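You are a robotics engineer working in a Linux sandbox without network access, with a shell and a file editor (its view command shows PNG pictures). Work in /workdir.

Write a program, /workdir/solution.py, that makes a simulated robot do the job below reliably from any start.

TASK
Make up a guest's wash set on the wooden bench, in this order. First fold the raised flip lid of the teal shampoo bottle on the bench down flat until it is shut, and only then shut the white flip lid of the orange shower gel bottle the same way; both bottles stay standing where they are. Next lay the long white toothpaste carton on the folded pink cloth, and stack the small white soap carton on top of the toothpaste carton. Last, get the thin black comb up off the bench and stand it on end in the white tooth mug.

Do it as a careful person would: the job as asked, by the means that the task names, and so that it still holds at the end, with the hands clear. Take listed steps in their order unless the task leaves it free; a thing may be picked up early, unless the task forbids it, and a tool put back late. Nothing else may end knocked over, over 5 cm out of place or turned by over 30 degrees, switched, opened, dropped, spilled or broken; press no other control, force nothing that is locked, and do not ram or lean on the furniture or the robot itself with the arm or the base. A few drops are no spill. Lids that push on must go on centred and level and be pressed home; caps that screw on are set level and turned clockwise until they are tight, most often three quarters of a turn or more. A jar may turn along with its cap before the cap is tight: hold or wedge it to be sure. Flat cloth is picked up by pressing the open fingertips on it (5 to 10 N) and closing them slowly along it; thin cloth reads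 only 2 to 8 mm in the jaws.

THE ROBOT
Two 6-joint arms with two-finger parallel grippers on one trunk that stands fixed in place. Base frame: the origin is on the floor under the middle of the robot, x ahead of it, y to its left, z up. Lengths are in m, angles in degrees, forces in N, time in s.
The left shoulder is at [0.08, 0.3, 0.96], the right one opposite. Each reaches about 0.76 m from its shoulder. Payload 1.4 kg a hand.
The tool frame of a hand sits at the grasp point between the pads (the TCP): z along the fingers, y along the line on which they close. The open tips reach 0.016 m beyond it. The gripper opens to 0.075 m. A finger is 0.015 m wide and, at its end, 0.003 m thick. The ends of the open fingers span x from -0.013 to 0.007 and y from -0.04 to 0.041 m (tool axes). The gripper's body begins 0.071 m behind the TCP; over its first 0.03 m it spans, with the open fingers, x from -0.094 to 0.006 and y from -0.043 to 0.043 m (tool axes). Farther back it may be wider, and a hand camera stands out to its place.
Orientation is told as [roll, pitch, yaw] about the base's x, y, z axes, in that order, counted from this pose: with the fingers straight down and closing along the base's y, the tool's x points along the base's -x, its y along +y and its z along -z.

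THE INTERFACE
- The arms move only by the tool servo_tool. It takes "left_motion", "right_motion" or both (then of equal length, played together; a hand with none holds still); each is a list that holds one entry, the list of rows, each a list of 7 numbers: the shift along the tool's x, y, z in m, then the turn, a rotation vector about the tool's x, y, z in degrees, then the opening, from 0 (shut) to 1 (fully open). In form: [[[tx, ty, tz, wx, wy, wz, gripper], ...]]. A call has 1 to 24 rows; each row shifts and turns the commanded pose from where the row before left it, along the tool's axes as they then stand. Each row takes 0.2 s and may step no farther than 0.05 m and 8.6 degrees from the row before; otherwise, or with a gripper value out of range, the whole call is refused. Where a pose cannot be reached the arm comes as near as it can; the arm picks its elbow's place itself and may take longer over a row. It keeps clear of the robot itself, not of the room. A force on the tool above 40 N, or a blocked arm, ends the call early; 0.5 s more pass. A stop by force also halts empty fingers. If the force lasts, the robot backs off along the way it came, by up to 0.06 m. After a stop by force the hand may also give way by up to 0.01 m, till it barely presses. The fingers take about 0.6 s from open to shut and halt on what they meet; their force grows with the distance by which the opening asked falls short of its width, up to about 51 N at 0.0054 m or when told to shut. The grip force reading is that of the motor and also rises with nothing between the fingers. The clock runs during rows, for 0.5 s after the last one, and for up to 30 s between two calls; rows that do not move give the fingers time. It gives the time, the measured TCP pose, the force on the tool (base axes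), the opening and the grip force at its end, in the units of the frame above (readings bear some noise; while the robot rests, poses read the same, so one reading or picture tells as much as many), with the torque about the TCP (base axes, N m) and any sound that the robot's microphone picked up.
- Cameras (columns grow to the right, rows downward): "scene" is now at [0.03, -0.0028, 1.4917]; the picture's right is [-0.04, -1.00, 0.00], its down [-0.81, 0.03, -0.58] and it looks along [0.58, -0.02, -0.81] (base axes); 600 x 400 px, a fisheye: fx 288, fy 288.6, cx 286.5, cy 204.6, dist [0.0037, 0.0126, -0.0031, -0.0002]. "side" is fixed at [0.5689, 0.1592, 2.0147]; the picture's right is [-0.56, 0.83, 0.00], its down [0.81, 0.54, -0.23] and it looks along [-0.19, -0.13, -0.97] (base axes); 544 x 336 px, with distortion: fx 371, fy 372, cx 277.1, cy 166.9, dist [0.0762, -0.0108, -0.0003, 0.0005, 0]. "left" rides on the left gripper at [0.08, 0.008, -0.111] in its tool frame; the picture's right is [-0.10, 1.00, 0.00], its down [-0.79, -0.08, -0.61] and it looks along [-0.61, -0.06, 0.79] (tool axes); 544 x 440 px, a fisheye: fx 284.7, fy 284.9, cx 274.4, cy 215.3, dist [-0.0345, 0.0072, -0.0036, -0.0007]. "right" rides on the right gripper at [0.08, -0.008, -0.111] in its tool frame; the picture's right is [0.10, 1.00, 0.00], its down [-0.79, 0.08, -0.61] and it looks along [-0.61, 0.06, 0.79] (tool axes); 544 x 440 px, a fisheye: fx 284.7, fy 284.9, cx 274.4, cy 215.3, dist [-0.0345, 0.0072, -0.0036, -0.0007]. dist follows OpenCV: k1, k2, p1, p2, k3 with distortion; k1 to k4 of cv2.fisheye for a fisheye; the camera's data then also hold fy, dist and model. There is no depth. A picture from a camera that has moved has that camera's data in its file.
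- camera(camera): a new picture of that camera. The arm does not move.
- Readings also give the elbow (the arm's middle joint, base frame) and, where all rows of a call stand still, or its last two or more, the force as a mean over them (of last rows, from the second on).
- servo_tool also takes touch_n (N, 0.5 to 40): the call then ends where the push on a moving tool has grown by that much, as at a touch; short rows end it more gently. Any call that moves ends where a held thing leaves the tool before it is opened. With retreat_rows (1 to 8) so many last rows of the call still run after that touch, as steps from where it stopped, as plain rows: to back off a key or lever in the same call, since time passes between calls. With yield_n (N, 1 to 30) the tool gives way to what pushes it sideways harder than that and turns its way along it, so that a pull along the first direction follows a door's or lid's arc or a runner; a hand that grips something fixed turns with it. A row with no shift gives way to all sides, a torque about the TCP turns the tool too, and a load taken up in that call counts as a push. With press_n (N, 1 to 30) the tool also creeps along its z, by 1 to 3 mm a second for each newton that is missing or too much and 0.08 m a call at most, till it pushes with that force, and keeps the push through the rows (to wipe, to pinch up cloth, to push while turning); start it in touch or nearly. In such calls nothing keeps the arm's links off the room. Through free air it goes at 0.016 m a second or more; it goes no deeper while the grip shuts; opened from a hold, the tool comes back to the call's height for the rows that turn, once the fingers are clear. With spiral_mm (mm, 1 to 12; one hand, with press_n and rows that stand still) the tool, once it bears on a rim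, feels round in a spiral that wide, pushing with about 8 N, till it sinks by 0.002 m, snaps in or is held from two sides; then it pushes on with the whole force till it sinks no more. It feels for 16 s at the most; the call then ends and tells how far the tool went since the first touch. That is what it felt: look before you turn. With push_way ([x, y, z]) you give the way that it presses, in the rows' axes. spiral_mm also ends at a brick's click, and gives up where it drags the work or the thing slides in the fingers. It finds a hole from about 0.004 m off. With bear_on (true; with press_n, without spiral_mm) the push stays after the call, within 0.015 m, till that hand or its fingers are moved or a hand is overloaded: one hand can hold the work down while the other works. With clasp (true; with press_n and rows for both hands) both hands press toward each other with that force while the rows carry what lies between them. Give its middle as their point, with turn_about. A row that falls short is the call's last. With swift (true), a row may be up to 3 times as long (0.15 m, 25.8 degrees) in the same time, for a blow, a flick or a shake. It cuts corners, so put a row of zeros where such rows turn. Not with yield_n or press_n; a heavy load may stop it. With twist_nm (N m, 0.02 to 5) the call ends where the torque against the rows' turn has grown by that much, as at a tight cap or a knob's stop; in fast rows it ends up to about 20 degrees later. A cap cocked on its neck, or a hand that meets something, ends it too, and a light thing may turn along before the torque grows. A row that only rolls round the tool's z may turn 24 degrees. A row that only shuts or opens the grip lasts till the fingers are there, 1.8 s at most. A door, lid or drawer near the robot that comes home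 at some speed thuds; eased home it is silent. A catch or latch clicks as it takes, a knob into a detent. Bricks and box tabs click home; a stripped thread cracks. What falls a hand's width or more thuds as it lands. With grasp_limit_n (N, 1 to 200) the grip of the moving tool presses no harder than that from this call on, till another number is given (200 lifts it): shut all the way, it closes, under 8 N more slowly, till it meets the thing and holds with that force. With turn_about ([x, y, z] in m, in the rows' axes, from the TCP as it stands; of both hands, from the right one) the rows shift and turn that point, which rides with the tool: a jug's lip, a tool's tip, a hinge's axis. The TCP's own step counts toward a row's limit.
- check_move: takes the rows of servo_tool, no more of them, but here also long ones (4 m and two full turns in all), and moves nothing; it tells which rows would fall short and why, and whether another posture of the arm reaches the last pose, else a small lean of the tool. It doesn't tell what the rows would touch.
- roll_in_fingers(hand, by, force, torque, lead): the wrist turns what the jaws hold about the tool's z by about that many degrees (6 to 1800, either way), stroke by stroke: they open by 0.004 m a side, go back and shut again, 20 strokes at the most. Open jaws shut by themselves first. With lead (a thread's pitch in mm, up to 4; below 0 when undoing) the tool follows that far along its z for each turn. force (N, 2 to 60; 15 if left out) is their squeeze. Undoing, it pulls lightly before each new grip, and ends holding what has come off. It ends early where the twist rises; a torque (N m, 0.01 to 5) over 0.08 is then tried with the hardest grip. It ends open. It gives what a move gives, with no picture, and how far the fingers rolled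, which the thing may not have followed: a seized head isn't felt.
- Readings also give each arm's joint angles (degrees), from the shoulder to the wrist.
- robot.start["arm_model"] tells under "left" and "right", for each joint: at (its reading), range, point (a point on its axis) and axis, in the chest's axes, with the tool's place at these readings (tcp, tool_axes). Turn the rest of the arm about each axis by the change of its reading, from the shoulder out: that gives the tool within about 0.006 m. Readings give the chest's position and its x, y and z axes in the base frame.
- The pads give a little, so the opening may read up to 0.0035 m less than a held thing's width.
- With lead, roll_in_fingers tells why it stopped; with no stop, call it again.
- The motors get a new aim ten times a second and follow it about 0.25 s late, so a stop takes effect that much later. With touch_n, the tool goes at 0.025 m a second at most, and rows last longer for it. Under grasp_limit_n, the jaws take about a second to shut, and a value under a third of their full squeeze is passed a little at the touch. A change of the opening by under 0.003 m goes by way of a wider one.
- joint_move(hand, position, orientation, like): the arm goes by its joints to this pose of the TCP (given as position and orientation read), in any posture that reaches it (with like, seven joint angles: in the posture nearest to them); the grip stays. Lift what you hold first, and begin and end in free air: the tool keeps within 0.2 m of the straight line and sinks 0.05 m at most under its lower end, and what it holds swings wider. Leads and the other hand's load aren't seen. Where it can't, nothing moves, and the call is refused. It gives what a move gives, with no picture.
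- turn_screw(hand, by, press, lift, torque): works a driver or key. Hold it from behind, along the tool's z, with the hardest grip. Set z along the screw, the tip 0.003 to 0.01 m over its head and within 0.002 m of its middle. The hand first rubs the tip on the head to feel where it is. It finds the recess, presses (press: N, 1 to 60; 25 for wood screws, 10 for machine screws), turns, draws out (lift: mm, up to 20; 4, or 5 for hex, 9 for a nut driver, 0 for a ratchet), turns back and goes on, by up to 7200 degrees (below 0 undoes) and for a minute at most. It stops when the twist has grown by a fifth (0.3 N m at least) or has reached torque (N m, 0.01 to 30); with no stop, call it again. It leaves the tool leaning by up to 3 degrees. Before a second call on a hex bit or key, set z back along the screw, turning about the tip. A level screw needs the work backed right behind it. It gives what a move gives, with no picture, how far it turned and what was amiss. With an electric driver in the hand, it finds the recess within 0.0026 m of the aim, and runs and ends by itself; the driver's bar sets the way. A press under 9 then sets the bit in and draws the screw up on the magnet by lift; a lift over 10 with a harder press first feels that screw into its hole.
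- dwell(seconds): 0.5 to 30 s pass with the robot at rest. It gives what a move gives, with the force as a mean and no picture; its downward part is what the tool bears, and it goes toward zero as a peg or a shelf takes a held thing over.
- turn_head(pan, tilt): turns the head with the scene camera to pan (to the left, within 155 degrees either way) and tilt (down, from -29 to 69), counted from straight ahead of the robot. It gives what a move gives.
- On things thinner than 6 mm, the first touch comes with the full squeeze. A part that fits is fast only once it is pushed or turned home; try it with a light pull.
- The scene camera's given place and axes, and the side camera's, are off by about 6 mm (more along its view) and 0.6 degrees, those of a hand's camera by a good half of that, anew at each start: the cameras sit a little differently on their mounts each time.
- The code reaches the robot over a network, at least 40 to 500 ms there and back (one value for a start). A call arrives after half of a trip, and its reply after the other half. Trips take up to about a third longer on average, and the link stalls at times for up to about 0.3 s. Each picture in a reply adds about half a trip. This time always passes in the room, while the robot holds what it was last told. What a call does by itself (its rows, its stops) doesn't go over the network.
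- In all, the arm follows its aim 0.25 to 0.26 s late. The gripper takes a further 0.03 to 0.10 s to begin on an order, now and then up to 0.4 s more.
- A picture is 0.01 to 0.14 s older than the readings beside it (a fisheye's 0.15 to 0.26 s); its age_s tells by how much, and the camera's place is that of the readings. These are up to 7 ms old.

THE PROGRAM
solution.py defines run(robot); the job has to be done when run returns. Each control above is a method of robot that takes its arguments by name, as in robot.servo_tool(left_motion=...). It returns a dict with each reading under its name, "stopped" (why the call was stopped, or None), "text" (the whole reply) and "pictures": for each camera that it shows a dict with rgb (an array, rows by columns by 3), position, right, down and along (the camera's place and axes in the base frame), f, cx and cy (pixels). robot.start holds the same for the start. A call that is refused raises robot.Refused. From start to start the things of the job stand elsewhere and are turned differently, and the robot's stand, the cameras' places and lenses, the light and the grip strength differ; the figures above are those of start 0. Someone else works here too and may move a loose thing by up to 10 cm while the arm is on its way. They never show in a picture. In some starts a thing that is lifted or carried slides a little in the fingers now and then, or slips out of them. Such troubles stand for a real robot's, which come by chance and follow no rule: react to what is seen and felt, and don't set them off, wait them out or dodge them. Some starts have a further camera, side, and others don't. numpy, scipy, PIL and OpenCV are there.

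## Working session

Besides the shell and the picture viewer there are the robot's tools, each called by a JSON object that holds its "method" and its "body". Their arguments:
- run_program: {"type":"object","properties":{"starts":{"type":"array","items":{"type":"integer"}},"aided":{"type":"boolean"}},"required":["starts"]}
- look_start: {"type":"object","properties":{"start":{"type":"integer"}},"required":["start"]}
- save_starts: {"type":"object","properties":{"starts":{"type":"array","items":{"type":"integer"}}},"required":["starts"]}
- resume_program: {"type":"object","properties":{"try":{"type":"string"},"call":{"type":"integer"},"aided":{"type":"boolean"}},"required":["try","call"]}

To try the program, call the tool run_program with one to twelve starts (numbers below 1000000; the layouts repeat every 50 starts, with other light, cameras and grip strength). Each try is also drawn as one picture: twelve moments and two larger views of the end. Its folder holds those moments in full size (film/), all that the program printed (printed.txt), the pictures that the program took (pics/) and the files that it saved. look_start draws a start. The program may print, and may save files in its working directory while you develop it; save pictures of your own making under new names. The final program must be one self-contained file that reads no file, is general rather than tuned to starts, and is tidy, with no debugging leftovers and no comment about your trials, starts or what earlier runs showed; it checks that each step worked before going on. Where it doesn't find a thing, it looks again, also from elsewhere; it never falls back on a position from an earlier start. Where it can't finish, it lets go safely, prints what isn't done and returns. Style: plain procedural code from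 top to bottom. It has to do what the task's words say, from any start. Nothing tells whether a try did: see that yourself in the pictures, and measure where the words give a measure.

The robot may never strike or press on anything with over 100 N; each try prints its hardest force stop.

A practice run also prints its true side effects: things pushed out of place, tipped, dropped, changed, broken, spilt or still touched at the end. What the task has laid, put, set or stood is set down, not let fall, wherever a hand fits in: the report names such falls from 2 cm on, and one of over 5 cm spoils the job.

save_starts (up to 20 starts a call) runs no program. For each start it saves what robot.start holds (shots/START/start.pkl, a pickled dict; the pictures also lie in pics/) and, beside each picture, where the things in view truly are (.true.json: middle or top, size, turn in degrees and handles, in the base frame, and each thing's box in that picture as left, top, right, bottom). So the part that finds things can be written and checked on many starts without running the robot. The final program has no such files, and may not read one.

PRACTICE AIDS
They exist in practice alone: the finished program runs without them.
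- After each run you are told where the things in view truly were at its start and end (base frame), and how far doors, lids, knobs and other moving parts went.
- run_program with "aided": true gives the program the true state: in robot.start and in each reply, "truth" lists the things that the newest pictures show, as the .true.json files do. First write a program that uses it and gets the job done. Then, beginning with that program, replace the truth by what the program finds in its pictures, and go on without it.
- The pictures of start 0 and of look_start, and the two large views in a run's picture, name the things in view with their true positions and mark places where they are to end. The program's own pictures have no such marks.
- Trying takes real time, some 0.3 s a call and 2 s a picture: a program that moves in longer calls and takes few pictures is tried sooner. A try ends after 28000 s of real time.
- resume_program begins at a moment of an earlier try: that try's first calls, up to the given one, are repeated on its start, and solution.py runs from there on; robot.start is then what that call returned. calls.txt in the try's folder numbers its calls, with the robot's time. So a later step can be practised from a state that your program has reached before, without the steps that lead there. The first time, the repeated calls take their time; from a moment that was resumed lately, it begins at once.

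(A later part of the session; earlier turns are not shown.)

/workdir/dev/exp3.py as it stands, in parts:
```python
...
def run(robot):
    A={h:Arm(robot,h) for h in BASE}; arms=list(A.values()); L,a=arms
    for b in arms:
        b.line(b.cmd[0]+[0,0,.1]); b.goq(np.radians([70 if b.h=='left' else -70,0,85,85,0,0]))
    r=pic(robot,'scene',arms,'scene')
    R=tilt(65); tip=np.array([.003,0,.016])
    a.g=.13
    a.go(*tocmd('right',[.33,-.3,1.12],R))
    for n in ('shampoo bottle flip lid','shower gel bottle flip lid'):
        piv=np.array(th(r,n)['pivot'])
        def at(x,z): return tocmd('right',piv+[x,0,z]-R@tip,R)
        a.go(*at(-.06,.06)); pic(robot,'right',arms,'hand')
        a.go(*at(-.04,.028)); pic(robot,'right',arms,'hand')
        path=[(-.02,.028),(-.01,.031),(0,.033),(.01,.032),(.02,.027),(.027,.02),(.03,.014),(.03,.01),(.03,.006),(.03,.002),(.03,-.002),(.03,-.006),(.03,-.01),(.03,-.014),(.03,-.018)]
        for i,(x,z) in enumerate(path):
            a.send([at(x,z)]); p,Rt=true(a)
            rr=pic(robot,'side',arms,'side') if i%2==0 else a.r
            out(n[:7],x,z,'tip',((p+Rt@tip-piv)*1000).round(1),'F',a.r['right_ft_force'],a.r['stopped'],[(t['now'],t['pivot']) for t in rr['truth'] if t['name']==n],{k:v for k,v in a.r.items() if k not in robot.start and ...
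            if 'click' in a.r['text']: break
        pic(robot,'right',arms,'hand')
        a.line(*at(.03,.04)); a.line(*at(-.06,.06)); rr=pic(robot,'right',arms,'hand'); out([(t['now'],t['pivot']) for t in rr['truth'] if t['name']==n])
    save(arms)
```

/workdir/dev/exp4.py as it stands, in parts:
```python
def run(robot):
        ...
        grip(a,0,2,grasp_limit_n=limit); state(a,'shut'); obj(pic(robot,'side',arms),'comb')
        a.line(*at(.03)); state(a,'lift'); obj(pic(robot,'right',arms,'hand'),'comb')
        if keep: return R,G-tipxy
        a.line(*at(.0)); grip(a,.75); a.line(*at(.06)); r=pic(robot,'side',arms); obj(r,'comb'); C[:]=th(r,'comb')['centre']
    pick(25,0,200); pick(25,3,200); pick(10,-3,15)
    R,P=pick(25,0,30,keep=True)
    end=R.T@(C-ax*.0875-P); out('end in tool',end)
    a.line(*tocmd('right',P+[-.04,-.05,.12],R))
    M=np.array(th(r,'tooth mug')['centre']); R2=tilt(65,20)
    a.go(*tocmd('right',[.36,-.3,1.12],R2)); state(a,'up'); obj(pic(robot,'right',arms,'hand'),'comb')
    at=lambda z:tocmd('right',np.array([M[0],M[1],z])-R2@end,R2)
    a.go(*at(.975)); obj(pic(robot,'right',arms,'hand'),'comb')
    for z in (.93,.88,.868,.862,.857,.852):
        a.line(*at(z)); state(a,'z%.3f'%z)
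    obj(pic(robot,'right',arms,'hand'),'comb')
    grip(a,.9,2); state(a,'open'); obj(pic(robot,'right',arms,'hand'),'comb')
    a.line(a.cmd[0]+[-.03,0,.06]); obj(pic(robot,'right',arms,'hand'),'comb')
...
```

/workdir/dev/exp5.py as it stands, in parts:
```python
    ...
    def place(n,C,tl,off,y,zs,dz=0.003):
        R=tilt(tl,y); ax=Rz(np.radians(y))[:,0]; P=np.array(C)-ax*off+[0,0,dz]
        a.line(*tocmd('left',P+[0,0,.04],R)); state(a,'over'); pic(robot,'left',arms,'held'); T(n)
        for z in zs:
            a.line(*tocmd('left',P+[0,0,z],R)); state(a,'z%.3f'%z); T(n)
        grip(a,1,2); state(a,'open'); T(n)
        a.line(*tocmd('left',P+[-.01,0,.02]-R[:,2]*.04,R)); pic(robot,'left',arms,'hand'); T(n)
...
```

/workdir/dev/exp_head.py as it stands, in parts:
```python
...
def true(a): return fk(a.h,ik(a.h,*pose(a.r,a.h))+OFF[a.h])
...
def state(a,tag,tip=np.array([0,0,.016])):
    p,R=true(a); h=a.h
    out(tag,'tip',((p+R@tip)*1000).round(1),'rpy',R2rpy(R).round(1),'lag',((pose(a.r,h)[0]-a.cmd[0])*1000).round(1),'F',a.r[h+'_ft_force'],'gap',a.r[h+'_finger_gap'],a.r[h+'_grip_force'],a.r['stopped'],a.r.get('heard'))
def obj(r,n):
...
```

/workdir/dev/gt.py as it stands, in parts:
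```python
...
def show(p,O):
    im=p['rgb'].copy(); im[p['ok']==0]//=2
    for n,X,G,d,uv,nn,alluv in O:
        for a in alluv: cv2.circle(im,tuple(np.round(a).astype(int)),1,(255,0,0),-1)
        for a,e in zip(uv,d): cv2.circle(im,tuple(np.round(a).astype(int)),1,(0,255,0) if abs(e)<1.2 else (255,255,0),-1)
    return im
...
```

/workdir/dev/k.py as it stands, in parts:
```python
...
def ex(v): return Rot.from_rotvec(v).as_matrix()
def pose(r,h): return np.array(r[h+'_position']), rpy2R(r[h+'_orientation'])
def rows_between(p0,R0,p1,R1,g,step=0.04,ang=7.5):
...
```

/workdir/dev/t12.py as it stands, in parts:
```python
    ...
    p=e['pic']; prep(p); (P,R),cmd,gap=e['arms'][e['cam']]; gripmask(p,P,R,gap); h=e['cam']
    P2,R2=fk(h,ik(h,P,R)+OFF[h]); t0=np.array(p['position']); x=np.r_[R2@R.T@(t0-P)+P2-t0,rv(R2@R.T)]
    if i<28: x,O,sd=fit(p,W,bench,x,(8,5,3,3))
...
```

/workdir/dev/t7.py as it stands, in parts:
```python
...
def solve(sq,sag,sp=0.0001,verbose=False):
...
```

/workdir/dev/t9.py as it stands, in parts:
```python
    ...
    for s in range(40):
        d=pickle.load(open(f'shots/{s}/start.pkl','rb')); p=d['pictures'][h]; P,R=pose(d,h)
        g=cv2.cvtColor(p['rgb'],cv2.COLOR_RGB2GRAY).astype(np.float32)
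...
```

View /workdir/view/a.png

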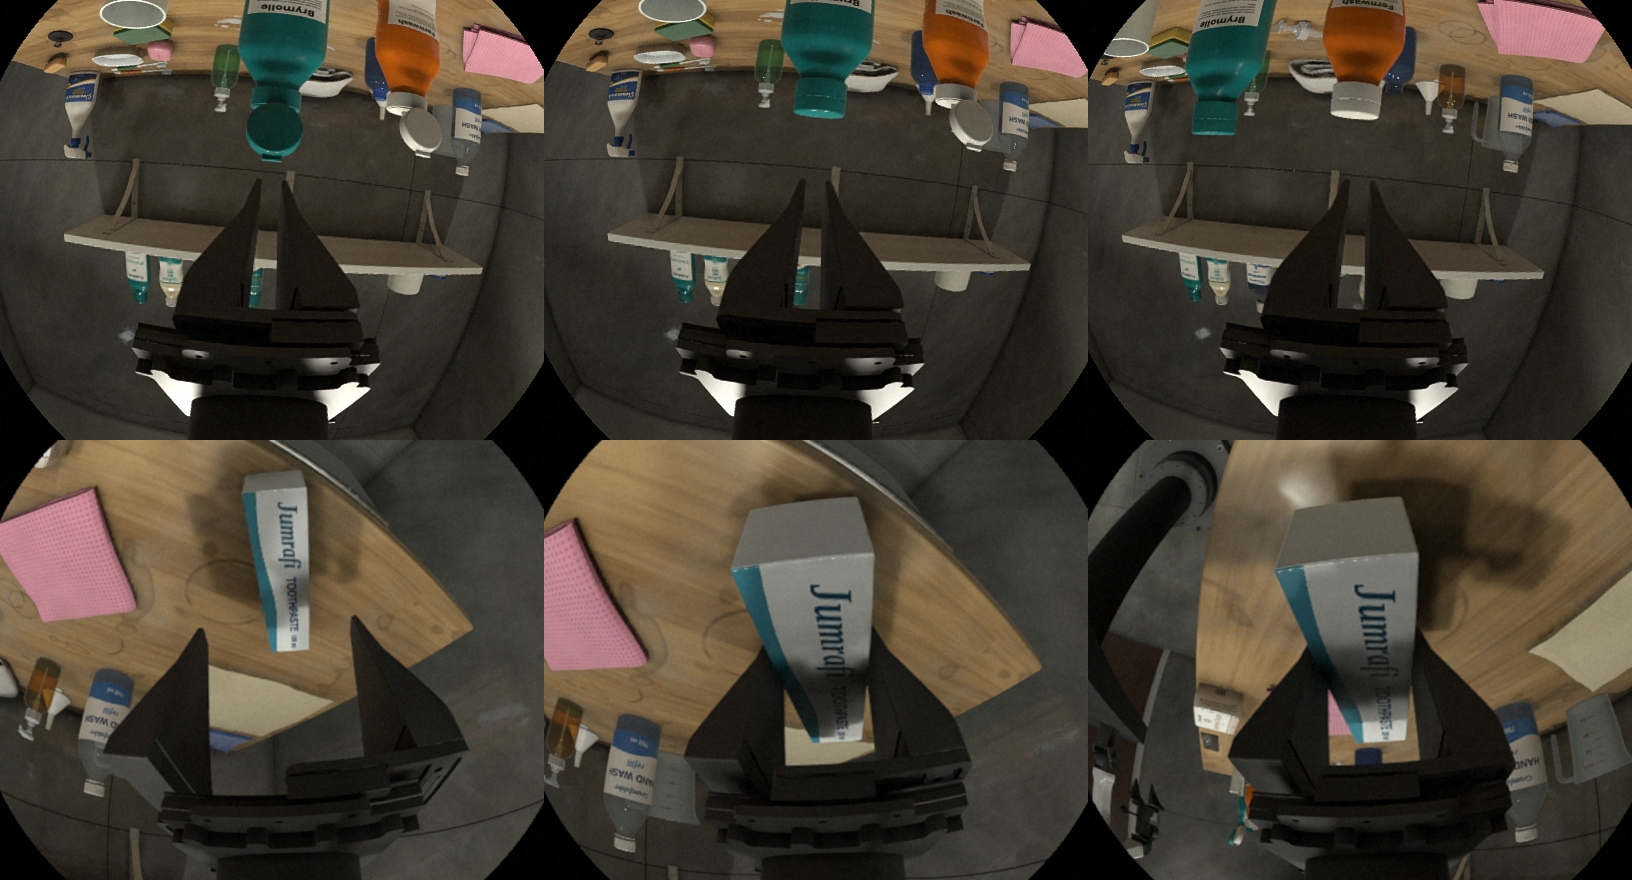

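```bash
mkdir -p /workdir/src; cd /workdir/src; cat > a_model.py <<'EOF'
"""Make up a guest's wash set: shut two flip lids, stack two cartons on the cloth, stand the comb in the mug.

The outlines of the things in the pictures feed one Kalman filter, which holds where the things are and how
far the arms and cameras lie from their readings. Grasps and paths are chosen against that model of the bench.
Poses are 4 x 4 matrices in the base frame; lengths are in metres and angles in radians.
"""
import copy
import itertools

import cv2
import numpy as np
from scipy.spatial import ConvexHull
from scipy.spatial.transform import Rotation

HANDS = ("left", "right")
DEG = np.pi / 180
BENCH_TOP = 0.85
FULL_GAP = 0.075
X, Y, Z = 0, 1, 2


# ---------------------------------------------------------------- poses

def shift(x=0.0, y=0.0, z=0.0):
    offset = np.stack(np.broadcast_arrays(x, y, z), -1)
    pose = np.tile(np.eye(4), offset.shape[:-1] + (1, 1))
    pose[..., :3, 3] = offset
    return pose


def turn(axis, angle):
    i, j = (axis + 1) % 3, (axis + 2) % 3
    pose = np.tile(np.eye(4), np.shape(angle) + (1, 1))
    pose[..., i, i] = pose[..., j, j] = np.cos(angle)
    pose[..., j, i], pose[..., i, j] = np.sin(angle), -np.sin(angle)
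    return pose


def inverse(pose):
    return np.linalg.inv(pose)


def placed(pose, points):
    return points @ np.swapaxes(pose[..., :3, :3], -1, -2) + pose[..., None, :3, 3]


def length(vectors):
    return np.linalg.norm(vectors, axis=-1)


def unit(vectors):
    return vectors / (length(vectors)[..., None] + 1e-12)


def heading(pose):
    return np.arctan2(pose[..., 1, 0], pose[..., 0, 0])


def difference(start, end):
    """The shift and the rotation vector from one pose to another, in the axes of the first."""
    step = inverse(start) @ end
    return step[..., :3, 3], Rotation.from_matrix(step[..., :3, :3]).as_rotvec()


def combinations(*values):
    return np.array(list(itertools.product(*values)), float).T


DOWN = turn(Y, np.pi)


# ---------------------------------------------------------------- the arms' geometry

SHOULDER = {"left": shift(0.06, 0.3, 0.96), "right": shift(0.06, -0.3, 0.96)}
OFFSET, UPPER_ARM, FOREARM, WRIST = 0.02, 0.264, 0.2523, 0.0738
JOINTS = ((shift(), Z), (shift(x=OFFSET), Y), (shift(z=UPPER_ARM), Y), (shift(z=FOREARM), Y),
          (shift(z=WRIST), X), (shift(), Z))
FLANGE = shift(0.044, 0.0, 0.1668)
LOWEST = np.array([-140, -88, 18, -74, -88, -118]) * DEG
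HIGHEST = np.array([140, 118, 161, 101.7, 88, 118]) * DEG
PARKED = {"left": np.array([70, 0, 85, 85, 0, 0]) * DEG, "right": np.array([-70, 0, 85, 85, 0, 0]) * DEG}


def links(hand, joints):
    """The frames of the six links, then that of the tool."""
    frames, frame = [], SHOULDER[hand]
    for i, (offset, axis) in enumerate(JOINTS):
        frame = frame @ offset @ turn(axis, joints[..., i])
        frames.append(frame)
    return frames + [frame @ FLANGE]


def joints_for(hand, pose):
    """The joint angles for a tool pose; one that lies too far gives a straight elbow."""
    wrist = inverse(SHOULDER[hand]) @ pose @ inverse(FLANGE)
    azimuth = np.arctan2(wrist[..., 1, 3], wrist[..., 0, 3])
    wrist = turn(Z, -azimuth) @ wrist
    pitch = np.arctan2(wrist[..., 0, 2], wrist[..., 2, 2]) % (2 * np.pi)
    yaw = -np.arcsin(np.clip(wrist[..., 1, 2], -1, 1))
    roll = heading(turn(X, -yaw) @ turn(Y, -pitch) @ wrist)
    out = wrist[..., 0, 3] - OFFSET - WRIST * np.sin(pitch)
    up = wrist[..., 2, 3] - WRIST * np.cos(pitch)
    bend = np.clip((out ** 2 + up ** 2 - UPPER_ARM ** 2 - FOREARM ** 2) / (2 * UPPER_ARM * FOREARM), -1, 1)
    elbow = np.arccos(bend)
    shoulder = np.arctan2(out, up) - np.arctan2(FOREARM * np.sin(elbow), UPPER_ARM + FOREARM * bend)
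    return np.stack([azimuth, shoulder, elbow, pitch - shoulder - elbow, yaw, roll], -1)


def joint_room(joints):
    return np.minimum(joints - LOWEST, HIGHEST - joints).min(-1)


def joint_twists(hand, joints):
    """What a unit turn of each joint does to the tool: rows of (shift at the base's origin, turn)."""
    frames = links(hand, joints)
    axes = np.stack([frame[..., :3, axis] for frame, (_, axis) in zip(frames, JOINTS)], -2)
    origins = np.stack([frame[..., :3, 3] for frame in frames[:6]], -2)
    return np.concatenate([np.cross(origins, axes), axes], -1)


def weight_levers(hand, joints):
    """The lever of the hand's weight about each joint, which is what makes the joint sag."""
    twists = joint_twists(hand, joints)
    middle = placed(links(hand, joints)[-1], np.array([[-0.044, 0.0, -0.11]]))
    return -(twists[..., :3] + np.cross(twists[..., 3:], middle))[..., Z]


# ---------------------------------------------------------------- shapes, as convex solids

def block(xs, ys, zs):
    return combinations(xs, ys, zs).T


def box(size_x, size_y, height, bevel=0.0):
    xs, ys, zs = np.array([-size_x, size_x]) / 2, np.array([-size_y, size_y]) / 2, np.array([0, height])
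    inset = np.array([bevel, -bevel])
    return np.concatenate([block(xs, ys + inset, zs + inset), block(xs + inset, ys, zs + inset),
                           block(xs + inset, ys + inset, zs)])


def drum(*rings):
    """Points on level rings, each given as (height, radius along x, radius along y, squareness)."""
    angles = np.arange(24) * np.pi / 12
    circle = np.stack([np.cos(angles), np.sin(angles)], -1)
    return np.concatenate([np.c_[np.sign(circle) * abs(circle) ** (2 / power) * [along_x, along_y], np.full(24, z)]
                           for z, along_x, along_y, power in rings])


def solid(points, colour=None, radius=0.0):
    """The hull of some points grown by a radius: its planes, its edges in short pieces, and points all over it."""
    points = np.array(points, float)
    ball = unit(block(*[(-1, 0, 1)] * 3))
    hull = ConvexHull((points[:, None] + radius * ball).reshape(-1, 3) if radius else points)
    ends, faces = [], []
    for face, corner in itertools.product(range(len(hull.simplices)), range(3)):
        other = hull.neighbors[face, corner]
        if colour and other > face and not np.allclose(hull.equations[face], hull.equations[other], atol=1e-6):
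            a, b = hull.points[np.delete(hull.simplices[face], corner)]
            marks = np.linspace(a, b, 2 + int(length(b - a) / 0.02))
            ends += list(zip(marks, marks[1:]))
            faces += [hull.equations[[face, other]]] * (len(marks) - 1)
    between = np.linspace(points[:, None], points[None], 16).reshape(-1, 3)
    skin = np.concatenate([np.unique(points, axis=0),
                           between[np.unique(np.round(between / 0.018), axis=0, return_index=True)[1]]])
    middle = (hull.min_bound + hull.max_bound) / 2
    return {"colour": colour, "radius": radius, "planes": np.unique(hull.equations.round(5), axis=0),
            "ends": np.array(ends), "faces": np.array(faces), "skin": skin,
            "middle": middle, "size": length(hull.points - middle).max()}


SHAMPOO, GEL, CLOTH, MUG = "shampoo bottle", "shower gel bottle", "pink cloth", "tooth mug"
PASTE, SOAP, COMB, BENCH = "toothpaste carton", "soap carton", "comb", "bench"
THINGS = (SHAMPOO, GEL, CLOTH, MUG, PASTE, SOAP, COMB)

# A thing's own frame lies in the middle of its foot. A bottle's hinge is on its -x side.
SIZE = {SHAMPOO: (0.044, 0.076, 0.196), GEL: (0.042, 0.068, 0.177), CLOTH: (0.161, 0.168, 0.02),
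        MUG: (0.057, 0.057, 0.1), PASTE: (0.185, 0.042, 0.038), SOAP: (0.092, 0.062, 0.034),
        COMB: (0.175, 0.04, 0.004)}
CAP_RADIUS = {SHAMPOO: 0.021, GEL: 0.02}
SHAPES = {
    SHAMPOO: [solid(drum((0.0, 0.019, 0.035, 2.6), (0.006, 0.022, 0.038, 2.6), (0.145, 0.022, 0.038, 2.6),
                         (0.16, 0.021, 0.033, 2.4), (0.18, 0.018, 0.019, 2)), "teal"),
              solid(drum((0.179, 0.021, 0.021, 2), (0.196, 0.021, 0.021, 2)), "teal")],
    GEL: [solid(drum((0.0, 0.018, 0.031, 2.6), (0.006, 0.021, 0.034, 2.6), (0.125, 0.021, 0.034, 2.6),
                     (0.14, 0.02, 0.029, 2.4), (0.162, 0.017, 0.018, 2)), "orange"),
          solid(drum((0.161, 0.02, 0.02, 2), (0.177, 0.02, 0.02, 2)), "bright")],
    CLOTH: [solid(box(*SIZE[CLOTH], bevel=0.005), "pink")],
    MUG: [solid(drum((0.0, 0.0285, 0.0285, 2), (0.1, 0.035, 0.035, 2)), "white")],
    PASTE: [solid(box(*SIZE[PASTE]), "white")],
    SOAP: [solid(box(*SIZE[SOAP], bevel=0.002), "white")],
    COMB: [solid(box(*SIZE[COMB]), "dark")],
    BENCH: [solid(block((0.0, 0.5), (-0.55, 0.55), (-0.03, 0.0)), "wood")],
}
LIDS = {name: solid(drum((0.0, radius, radius, 2), (0.009, radius, radius, 2)) + [radius, 0, 0], colour)
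        for (name, radius), colour in zip(CAP_RADIUS.items(), ("teal", "bright"))}
HINGES = {name: shift(-radius, 0.0, SIZE[name][Z]) for name, radius in CAP_RADIUS.items()}
LID_OPEN = 110 * DEG

FINGERTIP = np.array([[0.006, 0, 0.016], [0.005, 0.002, 0.016], [-0.005, 0, 0.016], [-0.005, 0.002, 0.016],
                      [0.007, 0, 0.01], [0.007, 0.003, 0.01], [-0.009, 0, 0.012],
                      [0.007, 0, -0.012], [0.007, 0.007, -0.012], [-0.027, 0, -0.012], [-0.027, 0.005, -0.012]])
FINGER_ROOT = np.concatenate([FINGERTIP[-4:], [[0.007, 0, -0.06], [0.007, 0.023, -0.06], [0.007, 0.023, -0.048],
                                               [-0.056, 0, -0.052], [-0.056, 0.02, -0.052], [-0.06, 0, -0.06]]])
FINGERS = [(side, solid(points * [1, side, 1], colour))
           for side in (-1, 1) for points, colour in ((FINGERTIP, "dark"), (FINGER_ROOT, None))]
LINK_SHAPES = [(1, solid([[0, 0, 0], [0, 0, UPPER_ARM]], radius=0.055)),
               (2, solid([[0, 0, 0], [-0.04, 0, 0.06], [0, 0, FOREARM]], radius=0.045)),
               (3, solid([[0, 0, 0], [-0.055, 0, 0.02], [-0.06, 0, WRIST], [0, 0, WRIST]], radius=0.038)),
               (6, solid([[-0.044, 0, -0.17], [-0.044, 0, -0.11]], radius=0.033)),
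               (6, solid(block((-0.094, 0.006), (-0.043, 0.043), (-0.085, -0.06)))),
               (6, solid([[0.088, -0.008, -0.122], [0.088, 0.008, -0.122], [0.0, 0, -0.125]], radius=0.022))]
TRUNK = solid(block((-0.2, 0.1), (-0.18, 0.18), (0.0, 1.4)))


EOF
cat > b_belief.py <<'EOF'
# ---------------------------------------------------------------- what the robot believes

# A body has seven unknowns: its shift, its turn, and how much wider than its shape it looks.
# An arm has eighteen: for each joint a fixed error, a sag under weight, and play that changes as it moves.
BODIES = THINGS + (BENCH, "scene", "left", "right", "left fingers", "right fingers")
SLOTS = {name: 7 * i + np.arange(7) for i, name in enumerate(BODIES)}
ARM_SLOTS = {hand: 7 * len(BODIES) + 18 * i + np.arange(18) for i, hand in enumerate(HANDS)}
UNKNOWNS = 7 * len(BODIES) + 36
JOINT_PLAY = 0.25 * DEG
SAG = np.array([1e-4, 0.015, 0.02, 0.08, 0.1, 1e-4])
ROUGHNESS = {CLOTH: 0.004, SHAMPOO: 0.0004, GEL: 0.0006, COMB: 0.0003}

# How unsure a pose is: shifts along and turns about the axes of the base, or of the hand that holds the thing.
JUST_FOUND = (0.012, 0.012, 0.0005, 0.3 * DEG, 0.3 * DEG, 8 * DEG)
DISTURBED = (0.012, 0.012, 0.005, 5 * DEG, 5 * DEG, 8 * DEG)
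SET_DOWN = (0.005, 0.005, 0.004, 2 * DEG, 2 * DEG, 3 * DEG)
IN_FINGERS = (0.008, 0.0015, 0.008, 2 * DEG, 6 * DEG, 2 * DEG)

belief = {}
arms = {}
cameras = {}
terrain = {}


def read_pose(reply, hand):
    roll, pitch, yaw = np.radians(reply[hand + "_orientation"])
    return shift(*reply[hand + "_position"]) @ turn(Z, yaw) @ turn(Y, pitch) @ turn(X, roll) @ DOWN


def read_camera(picture):
    pose = shift(*picture["position"])
    pose[:3, :3] = Rotation.from_matrix(np.array([picture[key] for key in ("right", "down", "along")]).T).as_matrix()
    return pose


def put(name, pose, doubt, holder=None):
    """Take a body to be at this pose, in the base frame or a hand's, and forget what was known of its place."""
    slots = SLOTS[name][:6]
    belief["pose"][name], belief["holder"][name] = pose.copy(), holder
    belief["cov"][slots, :] = belief["cov"][:, slots] = 0
    belief["cov"][slots, slots] = np.square(doubt)


def blur(name, distance, angle):
    slots = SLOTS[name][:6]
    belief["cov"][slots, slots] += np.square([distance] * 3 + [angle] * 3)


def begin(start):
    belief.update(pose={}, holder={}, lid={SHAMPOO: LID_OPEN, GEL: LID_OPEN}, missing=set(THINGS),
                  wider=dict.fromkeys(BODIES, 0.0), joint={hand: np.zeros(18) for hand in HANDS},
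                  cov=np.eye(UNKNOWNS) * 0.0007 ** 2)
    terrain.update(height=np.zeros(TERRAIN_GRID.shape[:2]), views=[])
    cameras["scene"] = {"mount": read_camera(start["pictures"]["scene"]), "tints": 0}
    put("scene", cameras["scene"]["mount"], [0.006] * 3 + [0.6 * DEG] * 3)
    for hand in HANDS:
        pose = read_pose(start, hand)
        joints = joints_for(hand, pose)
        arms[hand] = {"joints": joints, "aim": joints, "droop": np.zeros(6), "way": np.zeros(6),
                      "opening": 1.0, "gap": start[hand + "_finger_gap"]}
        cameras[hand] = {"mount": inverse(pose) @ read_camera(start["pictures"][hand]), "tints": 0}
        put(hand, cameras[hand]["mount"], [0.0035] * 3 + [0.4 * DEG] * 3, hand)
        put(hand + " fingers", shift(), [0.001, 0.0002, 0.001] + [0.1 * DEG] * 3, hand)
        slots = ARM_SLOTS[hand]
        belief["cov"][slots, slots] = np.square(np.r_[[1.5 * DEG] * 6, SAG, [JOINT_PLAY] * 6])


def joint_error(hand, joints):
    fixed, sag, play = belief["joint"][hand].reshape(3, 6)
    return fixed + sag * weight_levers(hand, joints) + play


def true_joints(hand):
    return arms[hand]["joints"] + joint_error(hand, arms[hand]["joints"])


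def tool(hand):
    return links(hand, true_joints(hand))[-1]


def pose_of(name):
    holder = belief["holder"][name]
    return tool(holder) @ belief["pose"][name] if holder else belief["pose"][name]


def held_by(hand):
    return next((name for name in THINGS if belief["holder"].get(name) == hand), None)


def note_joints(hand, pose):
    """Take in a new reading of the tool's pose. What was known of the play fades as the joints turn."""
    joints = joints_for(hand, pose)
    kept = np.exp(-abs(joints - arms[hand]["joints"]).max() / 0.6)
    slots = ARM_SLOTS[hand][12:]
    belief["joint"][hand][12:] *= kept
    belief["cov"][slots, :] *= kept
    belief["cov"][:, slots] *= kept
    belief["cov"][slots, slots] += (1 - kept ** 2) * JOINT_PLAY ** 2
    arms[hand]["joints"] = joints


def twists_of(name):
    """How a body moves with each unknown: a column of (shift at the base's origin, turn) for each."""
    twists, holder = np.zeros((6, UNKNOWNS)), belief["holder"][name]
    axes = tool(holder)[:3, :3] if holder else np.eye(3)
    twists[:3, SLOTS[name][:3]] = axes
    twists[:, SLOTS[name][3:6]] = np.r_[np.cross(pose_of(name)[:3, 3], axes.T).T, axes]
    if holder:
        by_joint = joint_twists(holder, true_joints(holder)).T
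        levers = weight_levers(holder, arms[holder]["joints"])
        twists[:, ARM_SLOTS[holder]] = np.c_[by_joint, by_joint * levers, by_joint]
    return twists


def correct(change):
    for name, pose in belief["pose"].items():
        part = change[SLOTS[name]]
        pose[:3, 3] += part[:3]
        pose[:3, :3] = Rotation.from_rotvec(part[3:6]).as_matrix() @ pose[:3, :3]
        belief["wider"][name] += part[6]
    for hand in HANDS:
        belief["joint"][hand] += change[ARM_SLOTS[hand]]


def thing_solids(leave_out=()):
    """The things whose place is known, as (owner, solid, pose)."""
    items = []
    for name in THINGS:
        if name in belief["pose"] and name not in leave_out:
            pose = pose_of(name)
            items += [(name, part, pose) for part in SHAPES[name]]
            if name in LIDS:
                items.append((name, LIDS[name], pose @ HINGES[name] @ turn(Y, -belief["lid"][name])))
    return items


def finger_solids(hand, pose, gap):
    return [(hand + " fingers", part, pose @ shift(y=side * gap / 2)) for side, part in FINGERS]


def link_solids(hand, frames):
    return [(hand + " arm", part, frames[link]) for link, part in LINK_SHAPES]


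def robot_solids(camera):
    """The parts of the robot that can stand in a camera's view."""
    items = []
    for hand in HANDS:
        parts = link_solids(hand, links(hand, true_joints(hand)))
        items += parts[:-1] if hand == camera else parts
        items += finger_solids(hand, pose_of(hand + " fingers"), arms[hand]["gap"])
    return items


def lies_over(name, point, margin=0.0):
    local = placed(inverse(pose_of(name)), point[None])[0]
    return bool(np.all(abs(local[:2]) < np.array(SIZE[name][:2]) / 2 + margin))


def surface_under(point):
    on_cloth = CLOTH in belief["pose"] and lies_over(CLOTH, point)
    return BENCH_TOP + SIZE[CLOTH][Z] * on_cloth


EOF
cat > c_vision.py <<'EOF'
# ---------------------------------------------------------------- pictures

WOOD_TINT = np.array([0.195, -0.28])
TERRAIN_GRID = np.dstack(np.meshgrid(np.arange(0.25, 1.0, 0.01), np.arange(-0.6, 0.6, 0.01), BENCH_TOP, indexing="ij"))

# The colours that a thing shows at some heights above its foot.
COLUMNS = {SHAMPOO: ((0.0, "not wood"), (0.06, "not wood"), (0.12, "teal"), (0.16, "teal")),
           GEL: ((0.0, "not wood"), (0.05, "not wood"), (0.1, "orange"), (0.135, "orange")),
           CLOTH: ((0.005, "pink"), (0.015, "pink")),
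           MUG: ((0.0, "white"), (0.033, "white"), (0.066, "white"), (0.1, "white")),
           PASTE: ((0.0, "white"), (0.019, "white"), (0.038, "white")),
           SOAP: ((0.0, "white"), (0.017, "white"), (0.034, "white")),
           COMB: ((0.002, "dark"),)}


def ramp(value, low, high):
    return np.clip((value - low) / (high - low), 0, 1)


def colour_maps(camera, rgb):
    """How much each pixel looks like each colour, with the camera's cast judged by the grey room and the wood."""
    logs = np.log(cv2.GaussianBlur(rgb, (0, 0), 0.7) + 6)
    tint, light = logs[..., [0, 2]] - logs[..., [1]], logs.mean(2)
    counts = np.histogram2d(*tint[light > np.log(35)].T, bins=160, range=[[-0.8, 0.8]] * 2)[0]
    cameras[camera]["tints"] = tints = cameras[camera]["tints"] + cv2.GaussianBlur(counts, (0, 0), 2.5) + 1e-3
    paired = (np.sqrt(tints) * np.roll(tints, -np.round(WOOD_TINT * 100).astype(int), (0, 1)))[50:110, 50:110]
    tint -= (np.array(np.unravel_index(paired.argmax(), paired.shape)) - 29.5) / 100
    warm = tint @ WOOD_TINT / (WOOD_TINT @ WOOD_TINT)
    rosy = tint @ [-WOOD_TINT[1], WOOD_TINT[0]] / (WOOD_TINT @ WOOD_TINT)
    wood = ramp(warm, 0.35, 0.75) * ramp(warm, 2.2, 1.6) * ramp(abs(rosy), 0.7, 0.4)
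    lit_wood = light[(wood > 0.9) & (warm > 0.8)]
    light -= np.percentile(lit_wood if lit_wood.size > 500 else light, 70)
    plain = ramp(warm, 0.85, 0.5) * ramp(rosy, 0.7, 0.35)
    teal = ramp(warm, -0.4, -1.2) * ramp(rosy, -0.4, -0.9)
    bright = plain * ramp(light, -0.6, -0.15)
    maps = {"wood": wood, "not wood": 1 - wood, "pink": ramp(rosy, 0.35, 0.8), "bright": bright, "light": light,
            "white": np.maximum(plain * ramp(light, -1.2, -0.7), teal),
            "dark": ramp(warm, 0.95, 0.65) * ramp(light, -0.2, -0.7),
            "teal": np.maximum(teal, 0.45 * bright), "orange": np.maximum(ramp(warm, 1.4, 2.2), 0.45 * bright)}
    return {colour: image.astype(np.float32) for colour, image in maps.items()}


def view_of(camera, picture):
    pose = read_camera(picture)
    if camera in HANDS:
        note_joints(camera, pose @ inverse(cameras[camera]["mount"]))
    elif not np.allclose(pose, cameras[camera]["mount"], atol=0.002):
        moved = pose @ inverse(cameras[camera]["mount"]) @ belief["pose"][camera]
        put(camera, moved, [0.005] * 3 + [0.5 * DEG] * 3)
        cameras[camera]["mount"] = pose
    rgb = picture["rgb"].astype(np.float32)
    return {"camera": camera, "lens": picture, "rgb": rgb, "maps": colour_maps(camera, rgb)}


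def project(view, eye, points):
    """The pixels of points through a fisheye lens at the pose eye, and whether they lie in the picture."""
    lens, local = view["lens"], (points - eye[:3, 3]) @ eye[:3, :3]
    angle = np.arctan2(length(local[..., :2]), local[..., Z])
    bent = angle * np.polyval(list(lens["dist"])[::-1] + [1], angle ** 2)
    pixels = unit(local[..., :2]) * bent[..., None] * [lens["f"], lens["fy"]] + [lens["cx"], lens["cy"]]
    inside = np.all((pixels > 4) & (pixels < np.array(view["rgb"].shape[1::-1]) - 5), -1)
    return pixels, inside & (angle < 57 * DEG)


def sample(image, pixels):
    return cv2.remap(image, pixels.astype(np.float32), None, cv2.INTER_LINEAR, borderMode=cv2.BORDER_REPLICATE)


def crosses(part, pose, origin, points, margin, beyond):
    """Whether the sight lines from an origin to points, or on beyond them, pass through a solid grown by a margin."""
    origin, rays = (origin - pose[:3, 3]) @ pose[:3, :3], (points - origin) @ pose[:3, :3]
    margin, beyond = np.broadcast_to(margin, rays.shape[:-1]), np.broadcast_to(beyond, rays.shape[:-1])
    hit = length(np.cross(unit(rays), part["middle"] - origin)) < part["size"] + 2 * abs(margin)
    normals = part["planes"][:, :3].T
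    slopes = rays[hit] @ normals + 1e-12
    meets = (margin[hit][:, None] - origin @ normals - part["planes"][:, 3]) / slopes
    enter, leave = np.where(slopes < 0, meets, 0).max(1, initial=0), np.where(slopes > 0, meets, 9).min(1, initial=9)
    hit[hit] = (enter < leave) & ((enter < 1) | beyond[hit])
    return hit


def covered(origin, points, items, margin, beyond=False):
    hits = [crosses(part, pose, origin, points, margin, beyond) for _, part, pose in items]
    return np.any(hits + [np.zeros(points.shape[:-1], bool)], 0)


def silhouette(part, pose, origin):
    """Points on a solid's outline as seen from an origin, about a degree apart, with the way outward at each."""
    facing = part["faces"] @ inverse(pose) @ np.r_[origin, 1] > 0
    a, b = placed(pose, part["ends"][facing[:, 0] != facing[:, 1]].swapaxes(0, 1))
    spans = length(np.cross(unit(a - origin), unit(b - origin))) + 1e-9
    spacing = min(0.02, spans.sum() / 40 + 1e-3)
    marks = np.arange(spacing / 2, spans.sum(), spacing)
    edge = np.searchsorted(np.cumsum(spans), marks)
    points = b[edge] + (a - b)[edge] * ((np.cumsum(spans)[edge] - marks) / spans[edge])[:, None]
    outward = unit(np.cross((b - a)[edge], points - origin))
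    middle = placed(pose, part["middle"][None])
    return points, outward * np.sign(((points - middle) * outward).sum(1))[:, None]


def outlines(view):
    """The points on the bodies' outlines that a picture ought to show."""
    camera = view["camera"]
    eye = pose_of(camera)
    items = thing_solids() + robot_solids(camera) + [(BENCH, SHAPES[BENCH][0], pose_of(BENCH))]
    shown = [(owner, part["colour"], *silhouette(part, pose, eye[:3, 3])) for owner, part, pose in items
             if owner in THINGS + (BENCH, camera + " fingers") and part["colour"]]
    owners, colours = (np.concatenate([np.full(len(entry[2]), entry[i]) for entry in shown]) for i in (0, 1))
    points, outward = (np.concatenate([entry[i] for entry in shown]) for i in (2, 3))
    keep = project(view, eye, points)[1]
    keep &= (owners != BENCH) | (placed(inverse(pose_of(BENCH)), points)[:, X] < 1e-4)
    for owner, part, pose in items:
        if owner not in (BENCH, CLOTH):
            own = owners == owner
            keep &= ~crosses(part, pose, eye[:3, 3], points, np.where(own, -0.0004, 0.003), own)
    return owners[keep], colours[keep], points[keep], outward[keep]


def find_edges(view, colours, pixels, normals, reach):
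    """How far along its normal, within reach, each outline point's colour ends, and whether it does."""
    def across(image, where, steps):
        line = pixels[where, None] + normals[where, None] * steps[..., None]
        sideways = normals[where, None, ::-1] * [1, -1]
        return sum(sample(image, line + k * sideways) for k in (-1.5, 0, 1.5)) / 3

    steps = np.arange(-int(reach.max()) - 4, int(reach.max()) + 5)
    profiles = np.zeros((len(pixels), len(steps)))
    for colour in set(colours):
        profiles[colours == colour] = across(view["maps"][colour], colours == colour, steps)
    fall = sum(np.roll(profiles, k, 1) - np.roll(profiles, -k, 1) for k in (1, 2, 3)) / 3
    nearness = abs(steps) / (reach[:, None] + 1)
    best = np.argmax(fall * np.exp(-nearness ** 2 / 2) * (nearness <= 1), 1)
    offsets, fine = steps[best].astype(float), np.linspace(-2.5, 2.5, 11)
    for _ in range(2):
        shades = across(view["rgb"], slice(None), offsets[:, None] + fine)
        change = shades[:, -1:] - shades[:, :1]
        outside = ((shades - shades[:, :1]) * change).sum(2) / (length(change) ** 2 + 1e-6)
        offsets += 2.5 - np.trapezoid(np.clip(outside, 0, 1), fine, axis=1)
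    return offsets, (fall[np.arange(len(best)), best] > 0.28) & (length(change[:, 0]) > 10)


def fit(view):
    """Correct the belief by a picture. Gives, for each body, how many outline points match and how many should."""
    camera, information, total = view["camera"], np.linalg.inv(belief["cov"]), np.zeros(UNKNOWNS)
    for widest in (40, 28, 18, 11, 7, 4, 3):
        owners, colours, points, outward = outlines(view)
        if not len(points):
            return dict.fromkeys(BODIES, (0, 0))
        eye = pose_of(camera)
        pixels = project(view, eye, points)[0]
        along, away = (project(view, eye, points + 1e-5 * way)[0] - pixels
                       for way in (unit(np.cross(outward, points - eye[:3, 3])), outward))
        normals = unit(along[:, ::-1] * [1, -1])
        scale = (normals * away).sum(1) / 1e-5
        normals, scale = normals * np.sign(scale)[:, None], abs(scale)
        slopes, wider, rough = np.zeros((len(points), UNKNOWNS)), np.zeros(len(points)), np.zeros(len(points))
        for name in set(owners):
            own = owners == name
            slopes[own] = np.c_[outward[own], np.cross(points[own], outward[own])] @ (twists_of(name) - twists_of(camera))
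            slopes[own, SLOTS[name][6]] = 1
            wider[own], rough[own] = belief["wider"][name], ROUGHNESS.get(name, 0.0)
        slopes, wider, rough = slopes * scale[:, None], wider * scale, rough * scale
        reach = np.clip(3 * np.sqrt(((slopes @ belief["cov"]) * slopes).sum(1)), 3, widest) + 2 * rough
        offsets, found = find_edges(view, colours, pixels + normals * wider[:, None], normals, reach)
        scatter, change = np.maximum(reach / 5, 0.7) + rough, np.zeros(UNKNOWNS)
        for _ in range(6):
            weights = found / (scatter ** 2 + (offsets - slopes @ change) ** 2) / 4
            curvature = information + slopes.T @ (slopes * weights[:, None])
            change = np.linalg.solve(curvature, slopes.T @ (weights * offsets) - information @ total)
        total += change
        correct(change)
    belief["cov"] = np.linalg.inv(curvature)
    matched = found & (abs(offsets - slopes @ change) < 1.2 + 0.0004 * scale + 1.5 * rough)
    return {name: (int(matched[owners == name].sum()), int((owners == name).sum())) for name in BODIES}


def search(view, name, xs, ys):
    """The likeliest poses, within these ranges of x and y, at which a thing could stand in a picture."""
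    cell, eye = 0.004, pose_of(view["camera"])
    grid = np.dstack(np.meshgrid(np.arange(*xs, cell), np.arange(*ys, cell), BENCH_TOP, indexing="ij"))
    others = [item for item in thing_solids((name, CLOTH, COMB))] + robot_solids(view["camera"])
    if name != CLOTH and CLOTH in belief["pose"]:
        on_cloth = np.all(abs(placed(inverse(pose_of(CLOTH)), grid)[..., :2]) < np.array(SIZE[CLOTH][:2]) / 2, -1)
        grid[on_cloth, Z] += SIZE[CLOTH][Z] / 2
    filled, seen = np.ones(grid.shape[:2]), np.zeros(grid.shape[:2])
    for height, colour in COLUMNS[name]:
        points = grid + [0, 0, height]
        pixels, clear = project(view, eye, points)
        clear[clear] = ~covered(eye[:3, 3], points[clear], others, 0.004, beyond=True)
        filled = np.minimum(filled, np.where(clear, sample(view["maps"][colour], pixels), 1))
        seen += clear / len(COLUMNS[name])
    evidence = (filled - 0.5) * np.where(filled > 0.5, seen, 1) * (grid[..., X] > pose_of(BENCH)[X, 3])
    marks = np.arange(-34, 35) * cell
    patch = np.dstack(np.meshgrid(marks, marks, 0, indexing="ij"))
    yaws = np.zeros(1) if name in (SHAMPOO, GEL, MUG) else np.arange(-90, 90, 6) * DEG
    scores = []
    for yaw in yaws:
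        local = abs(placed(turn(Z, -yaw), patch)[..., :2]) - np.array(SIZE[name][:2]) / 2
        ends, sides = (local[..., X] > 0) & (local[..., Y] < 0), (local[..., X] < 0) & (local[..., Y] > 0)
        inside, near = local.max(-1) < -0.002, (local.max(-1) > 0.003) & (local.max(-1) < 0.015)
        kernel = inside / inside.sum() - sum((rim & near) / (rim & near).sum() for rim in (ends, sides)) / 2
        scores.append(cv2.filter2D(evidence, -1, kernel, borderType=cv2.BORDER_CONSTANT))
    scores, poses = np.array(scores), []
    while len(poses) < 3 and scores.max() > 0.45:
        k, i, j = np.unravel_index(scores.argmax(), scores.shape)
        poses.append(shift(*grid[i, j, :2], surface_under(grid[i, j]) if name != CLOTH else BENCH_TOP) @ turn(Z, yaws[k]))
        scores[:, length(grid - grid[i, j]) < 0.035] = 0
    return poses


def find_bench(view):
    xs = np.arange(0.2, 0.8, 0.003)
    grid = np.dstack(np.meshgrid(xs, np.arange(-0.3, 0.3, 0.005), BENCH_TOP - 0.03, indexing="ij"))
    wood = sample(view["maps"]["wood"], project(view, pose_of(view["camera"]), grid)[0]).mean(1)
    rise = np.convolve(wood, [1] * 5 + [-1] * 5, "same")
    put(BENCH, shift(xs[rise.argmax()], 0, BENCH_TOP), (0.01, 1e-4, 0.0003, 0.02 * DEG, 0.02 * DEG, 2 * DEG))


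def merit(tally):
    return sum(matched - 0.4 * expected for matched, expected in tally.values())


def take_in(view, target=None):
    """Fit a picture, seeking anew each thing that is missing or doesn't match. Gives the things that it confirms."""
    for name in belief["pose"]:
        if name in THINGS and belief["holder"][name]:
            put(name, belief["pose"][name], IN_FINGERS, belief["holder"][name])
        elif name in THINGS:
            blur(name, 0.0001, 0.05 * DEG)
    prior = copy.deepcopy(belief)
    tally = fit(view)
    for name in THINGS:
        matched, expected = tally[name]
        if name in belief["missing"]:
            poses = search(view, name, (0.25, 0.88), (-0.62, 0.62))
        elif belief["holder"][name] or expected < 15 or matched > (0.9 if name == target else 0.6) * expected:
            continue
        else:
            x, y = pose_of(name)[:2, 3]
            poses = [pose_of(name)] + search(view, name, (x - 0.22, x + 0.22), (y - 0.22, y + 0.22))
        for pose in poses:
            best = copy.deepcopy(belief)
            belief.update(copy.deepcopy(prior))
            put(name, pose, DISTURBED if name in belief["handled"] else JUST_FOUND)
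            start = copy.deepcopy(belief)
            trial = fit(view)
            if confirmed(trial, name) and merit(trial) > merit(tally) + 3 + 0.08 * trial[name][1]:
                prior, tally = start, trial
            else:
                belief.update(best)
    if merit(tally) <= 0:
        belief.update(prior)
        return set()
    seen = {name for name in THINGS if confirmed(tally, name)}
    belief["missing"] -= seen
    belief["missing"] |= {name for name in THINGS if tally[name][1] >= 25 and tally[name][0] < 0.25 * tally[name][1]
                          and not belief["holder"][name]}
    return seen


def confirmed(tally, name):
    matched, expected = tally[name]
    return matched >= max(10, 0.5 * expected)


def map_clutter(views):
    """The height of whatever else stands on the bench: all that no picture shows to be bare or a known thing."""
    levels = np.arange(0.005, 0.26, 0.02)
    filled, seen = np.ones((len(levels),) + TERRAIN_GRID.shape[:2], bool), False
    for view, eye, robot_parts in views:
        for level, height in enumerate(levels):
            points = TERRAIN_GRID + [0, 0, height]
            pixels, clear = project(view, eye, points)
            clear[clear] = ~covered(eye[:3, 3], points[clear], robot_parts, 0.01)
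            explained = covered(eye[:3, 3], points, thing_solids(), 0.01, beyond=True)
            filled[level] &= ~(clear & (explained | (sample(view["maps"]["wood"], pixels) > 0.5)))
            seen = seen | (clear & (level == 0))
    standing = seen & (TERRAIN_GRID[..., X] > pose_of(BENCH)[X, 3] + 0.02)
    height = (np.cumprod(filled, 0).sum(0) * 0.02 * standing).astype(np.float32)
    terrain["height"] = cv2.dilate(cv2.erode(height, np.ones((3, 3))), np.ones((5, 5)))


EOF
sed -i 's/missing=set(THINGS),/missing=set(THINGS), handled=set(),/' b_belief.py
cd /workdir; cat > dev/dbg.py <<'EOF'
# offline helpers; exec'd on top of the program's namespace
import pickle, sys, time, glob, json
np.set_printoptions(suppress=True,precision=2,linewidth=200)
TRUE={SHAMPOO:'shampoo bottle',GEL:'shower gel bottle',CLOTH:'folded cleaning cloth',MUG:'tooth mug',PASTE:'toothpaste box',SOAP:'soap box',COMB:'comb'}
SHORT={SHAMPOO:'teal',GEL:'oran',CLOTH:'clot',MUG:'mug',PASTE:'past',SOAP:'soap',COMB:'comb',BENCH:'bnch','left fingers':'fing','right fingers':'fing'}
def start_truth(s):
    T={}
    for f in glob.glob(f'/workdir/shots/{s%50}/pics/*.true.json'):
        for t in json.load(open(f))['things']: T[t['name']]=t
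    return T
def true_pose(T,n):
    t=T[TRUE[n]]; return shift(t['centre'][0],t['centre'][1],BENCH_TOP)@turn(Z,0 if n in(SHAMPOO,GEL,MUG) else t['yaw']*DEG)
def err(n,T):
    if n not in belief['pose'] or TRUE[n] not in T: return None
    p=pose_of(n); t=T[TRUE[n]]; c=placed(p,np.array([[0,0,SIZE[n][2]/2]]))[0]; per=90 if n==CLOTH else 180
    return np.r_[(c-t['centre'])*1000,0 if n==MUG else (heading(p)/DEG-t.get('yaw',0)+(90 if n in LIDS else 0)+per/2)%per-per/2]
def sheet(ims,cols,name):
    h=max(i.shape[0] for i in ims); w=max(i.shape[1] for i in ims); rows=-(-len(ims)//cols)
    W=np.zeros((rows*h,cols*w,3),np.uint8)
    for i,m in enumerate(ims):
        if m.ndim==2: m=np.dstack([m]*3)
        W[i//cols*h:i//cols*h+m.shape[0],i%cols*w:i%cols*w+m.shape[1]]=m
    cv2.imwrite(name,W[...,::-1])
def overlay(view,S=1,mask=False):
    im=cv2.resize((np.clip(view['rgb']/255,0,1)**.75*255).astype(np.uint8),None,fx=S,fy=S,interpolation=cv2.INTER_CUBIC); eye=pose_of(view['camera'])
    o,c,p,n=outlines(view)
    for a in project(view,eye,p)[0]: cv2.circle(im,tuple(np.round((a+.5)*S-.5).astype(int)),1,(0,255,0),-1)
    if mask:
        for ow,part,pose in robot_solids(view['camera']):
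            P=placed(pose,(part['skin'][:,None]+part['radius']*unit(block(*[(-1,0,1)]*3))).reshape(-1,3)); uv,ok=project(view,eye,P)
            if ok.sum()>3: cv2.polylines(im,[cv2.convexHull((uv[ok]*S).astype(np.int32))],True,(255,0,0),1)
    return im
def tstr(t): return ' '.join('%s %d/%d'%(SHORT[n],*t[n]) for n in t if t[n][1])
EOF
cat > dev/load.py <<'EOF'
import glob
SRC=''.join(open(f).read() for f in sorted(glob.glob('/workdir/src/?_*.py')))
open('/workdir/dev/_all.py','w').write(SRC)
exec(compile(SRC,'/workdir/dev/_all.py','exec')); exec(open('/workdir/dev/dbg.py').read())
EOF
cat > dev/u1.py <<'EOF'
exec(open('/workdir/dev/load.py').read())
ims=[]; fit0=fit; last={}
for s in map(int,sys.argv[1:]):
    st=pickle.load(open(f'shots/{s}/start.pkl','rb')); T=start_truth(s); t0=time.process_time()
    begin(st); v=view_of('scene',st['pictures']['scene']); find_bench(v); seen=take_in(v); t1=time.process_time()-t0
    b=copy.deepcopy(belief); t=fit(v); belief.update(b)
    print(s,'%.1fs'%t1,' '.join('%s %s'%(SHORT[n],'--' if err(n,T) is None else '%d/%d[%.0f %.0f]'%(*t[n],length(err(n,T)[:2]),err(n,T)[3])) for n in THINGS),'bench %.0f'%((pose_of(BENCH)[0,3]-T['shampoo bottle']['centre'][0]+.129)*1000))
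    ims.append(overlay(v,1.4,True)[70:420])
sheet(ims[:6],2,'view/a.png')
EOF
python dev/u1.py 0 1 2 3 4 5
```

```text
0 5.7s teal 38/54[9 -0] oran -- clot 27/30[13 4] mug 34/36[16 0] past -- soap 22/36[10 -1] comb -- bench 13
1 6.3s teal 43/59[29 1] oran 47/57[29 4] clot 37/37[37 -0] mug -- past 19/23[45 3] soap 26/36[29 -0] comb 27/37[27 -0] bench 24
2 5.3s teal 41/58[8 4] oran -- clot 38/38[10 1] mug 33/36[7 0] past -- soap 24/36[13 1] comb -- bench 0
3 4.8s teal 38/57[5 10] oran -- clot 36/38[14 -2] mug -- past -- soap 27/36[6 0] comb -- bench 10
4 5.6s teal 36/57[5 0] oran -- clot 36/38[7 1] mug -- past 26/33[8 -2] soap 25/36[4 0] comb -- bench 6
5 5.2s teal 42/59[15 1] oran -- clot 36/38[20 0] mug 35/36[13 0] past -- soap 20/24[19 1] comb -- bench 14
```

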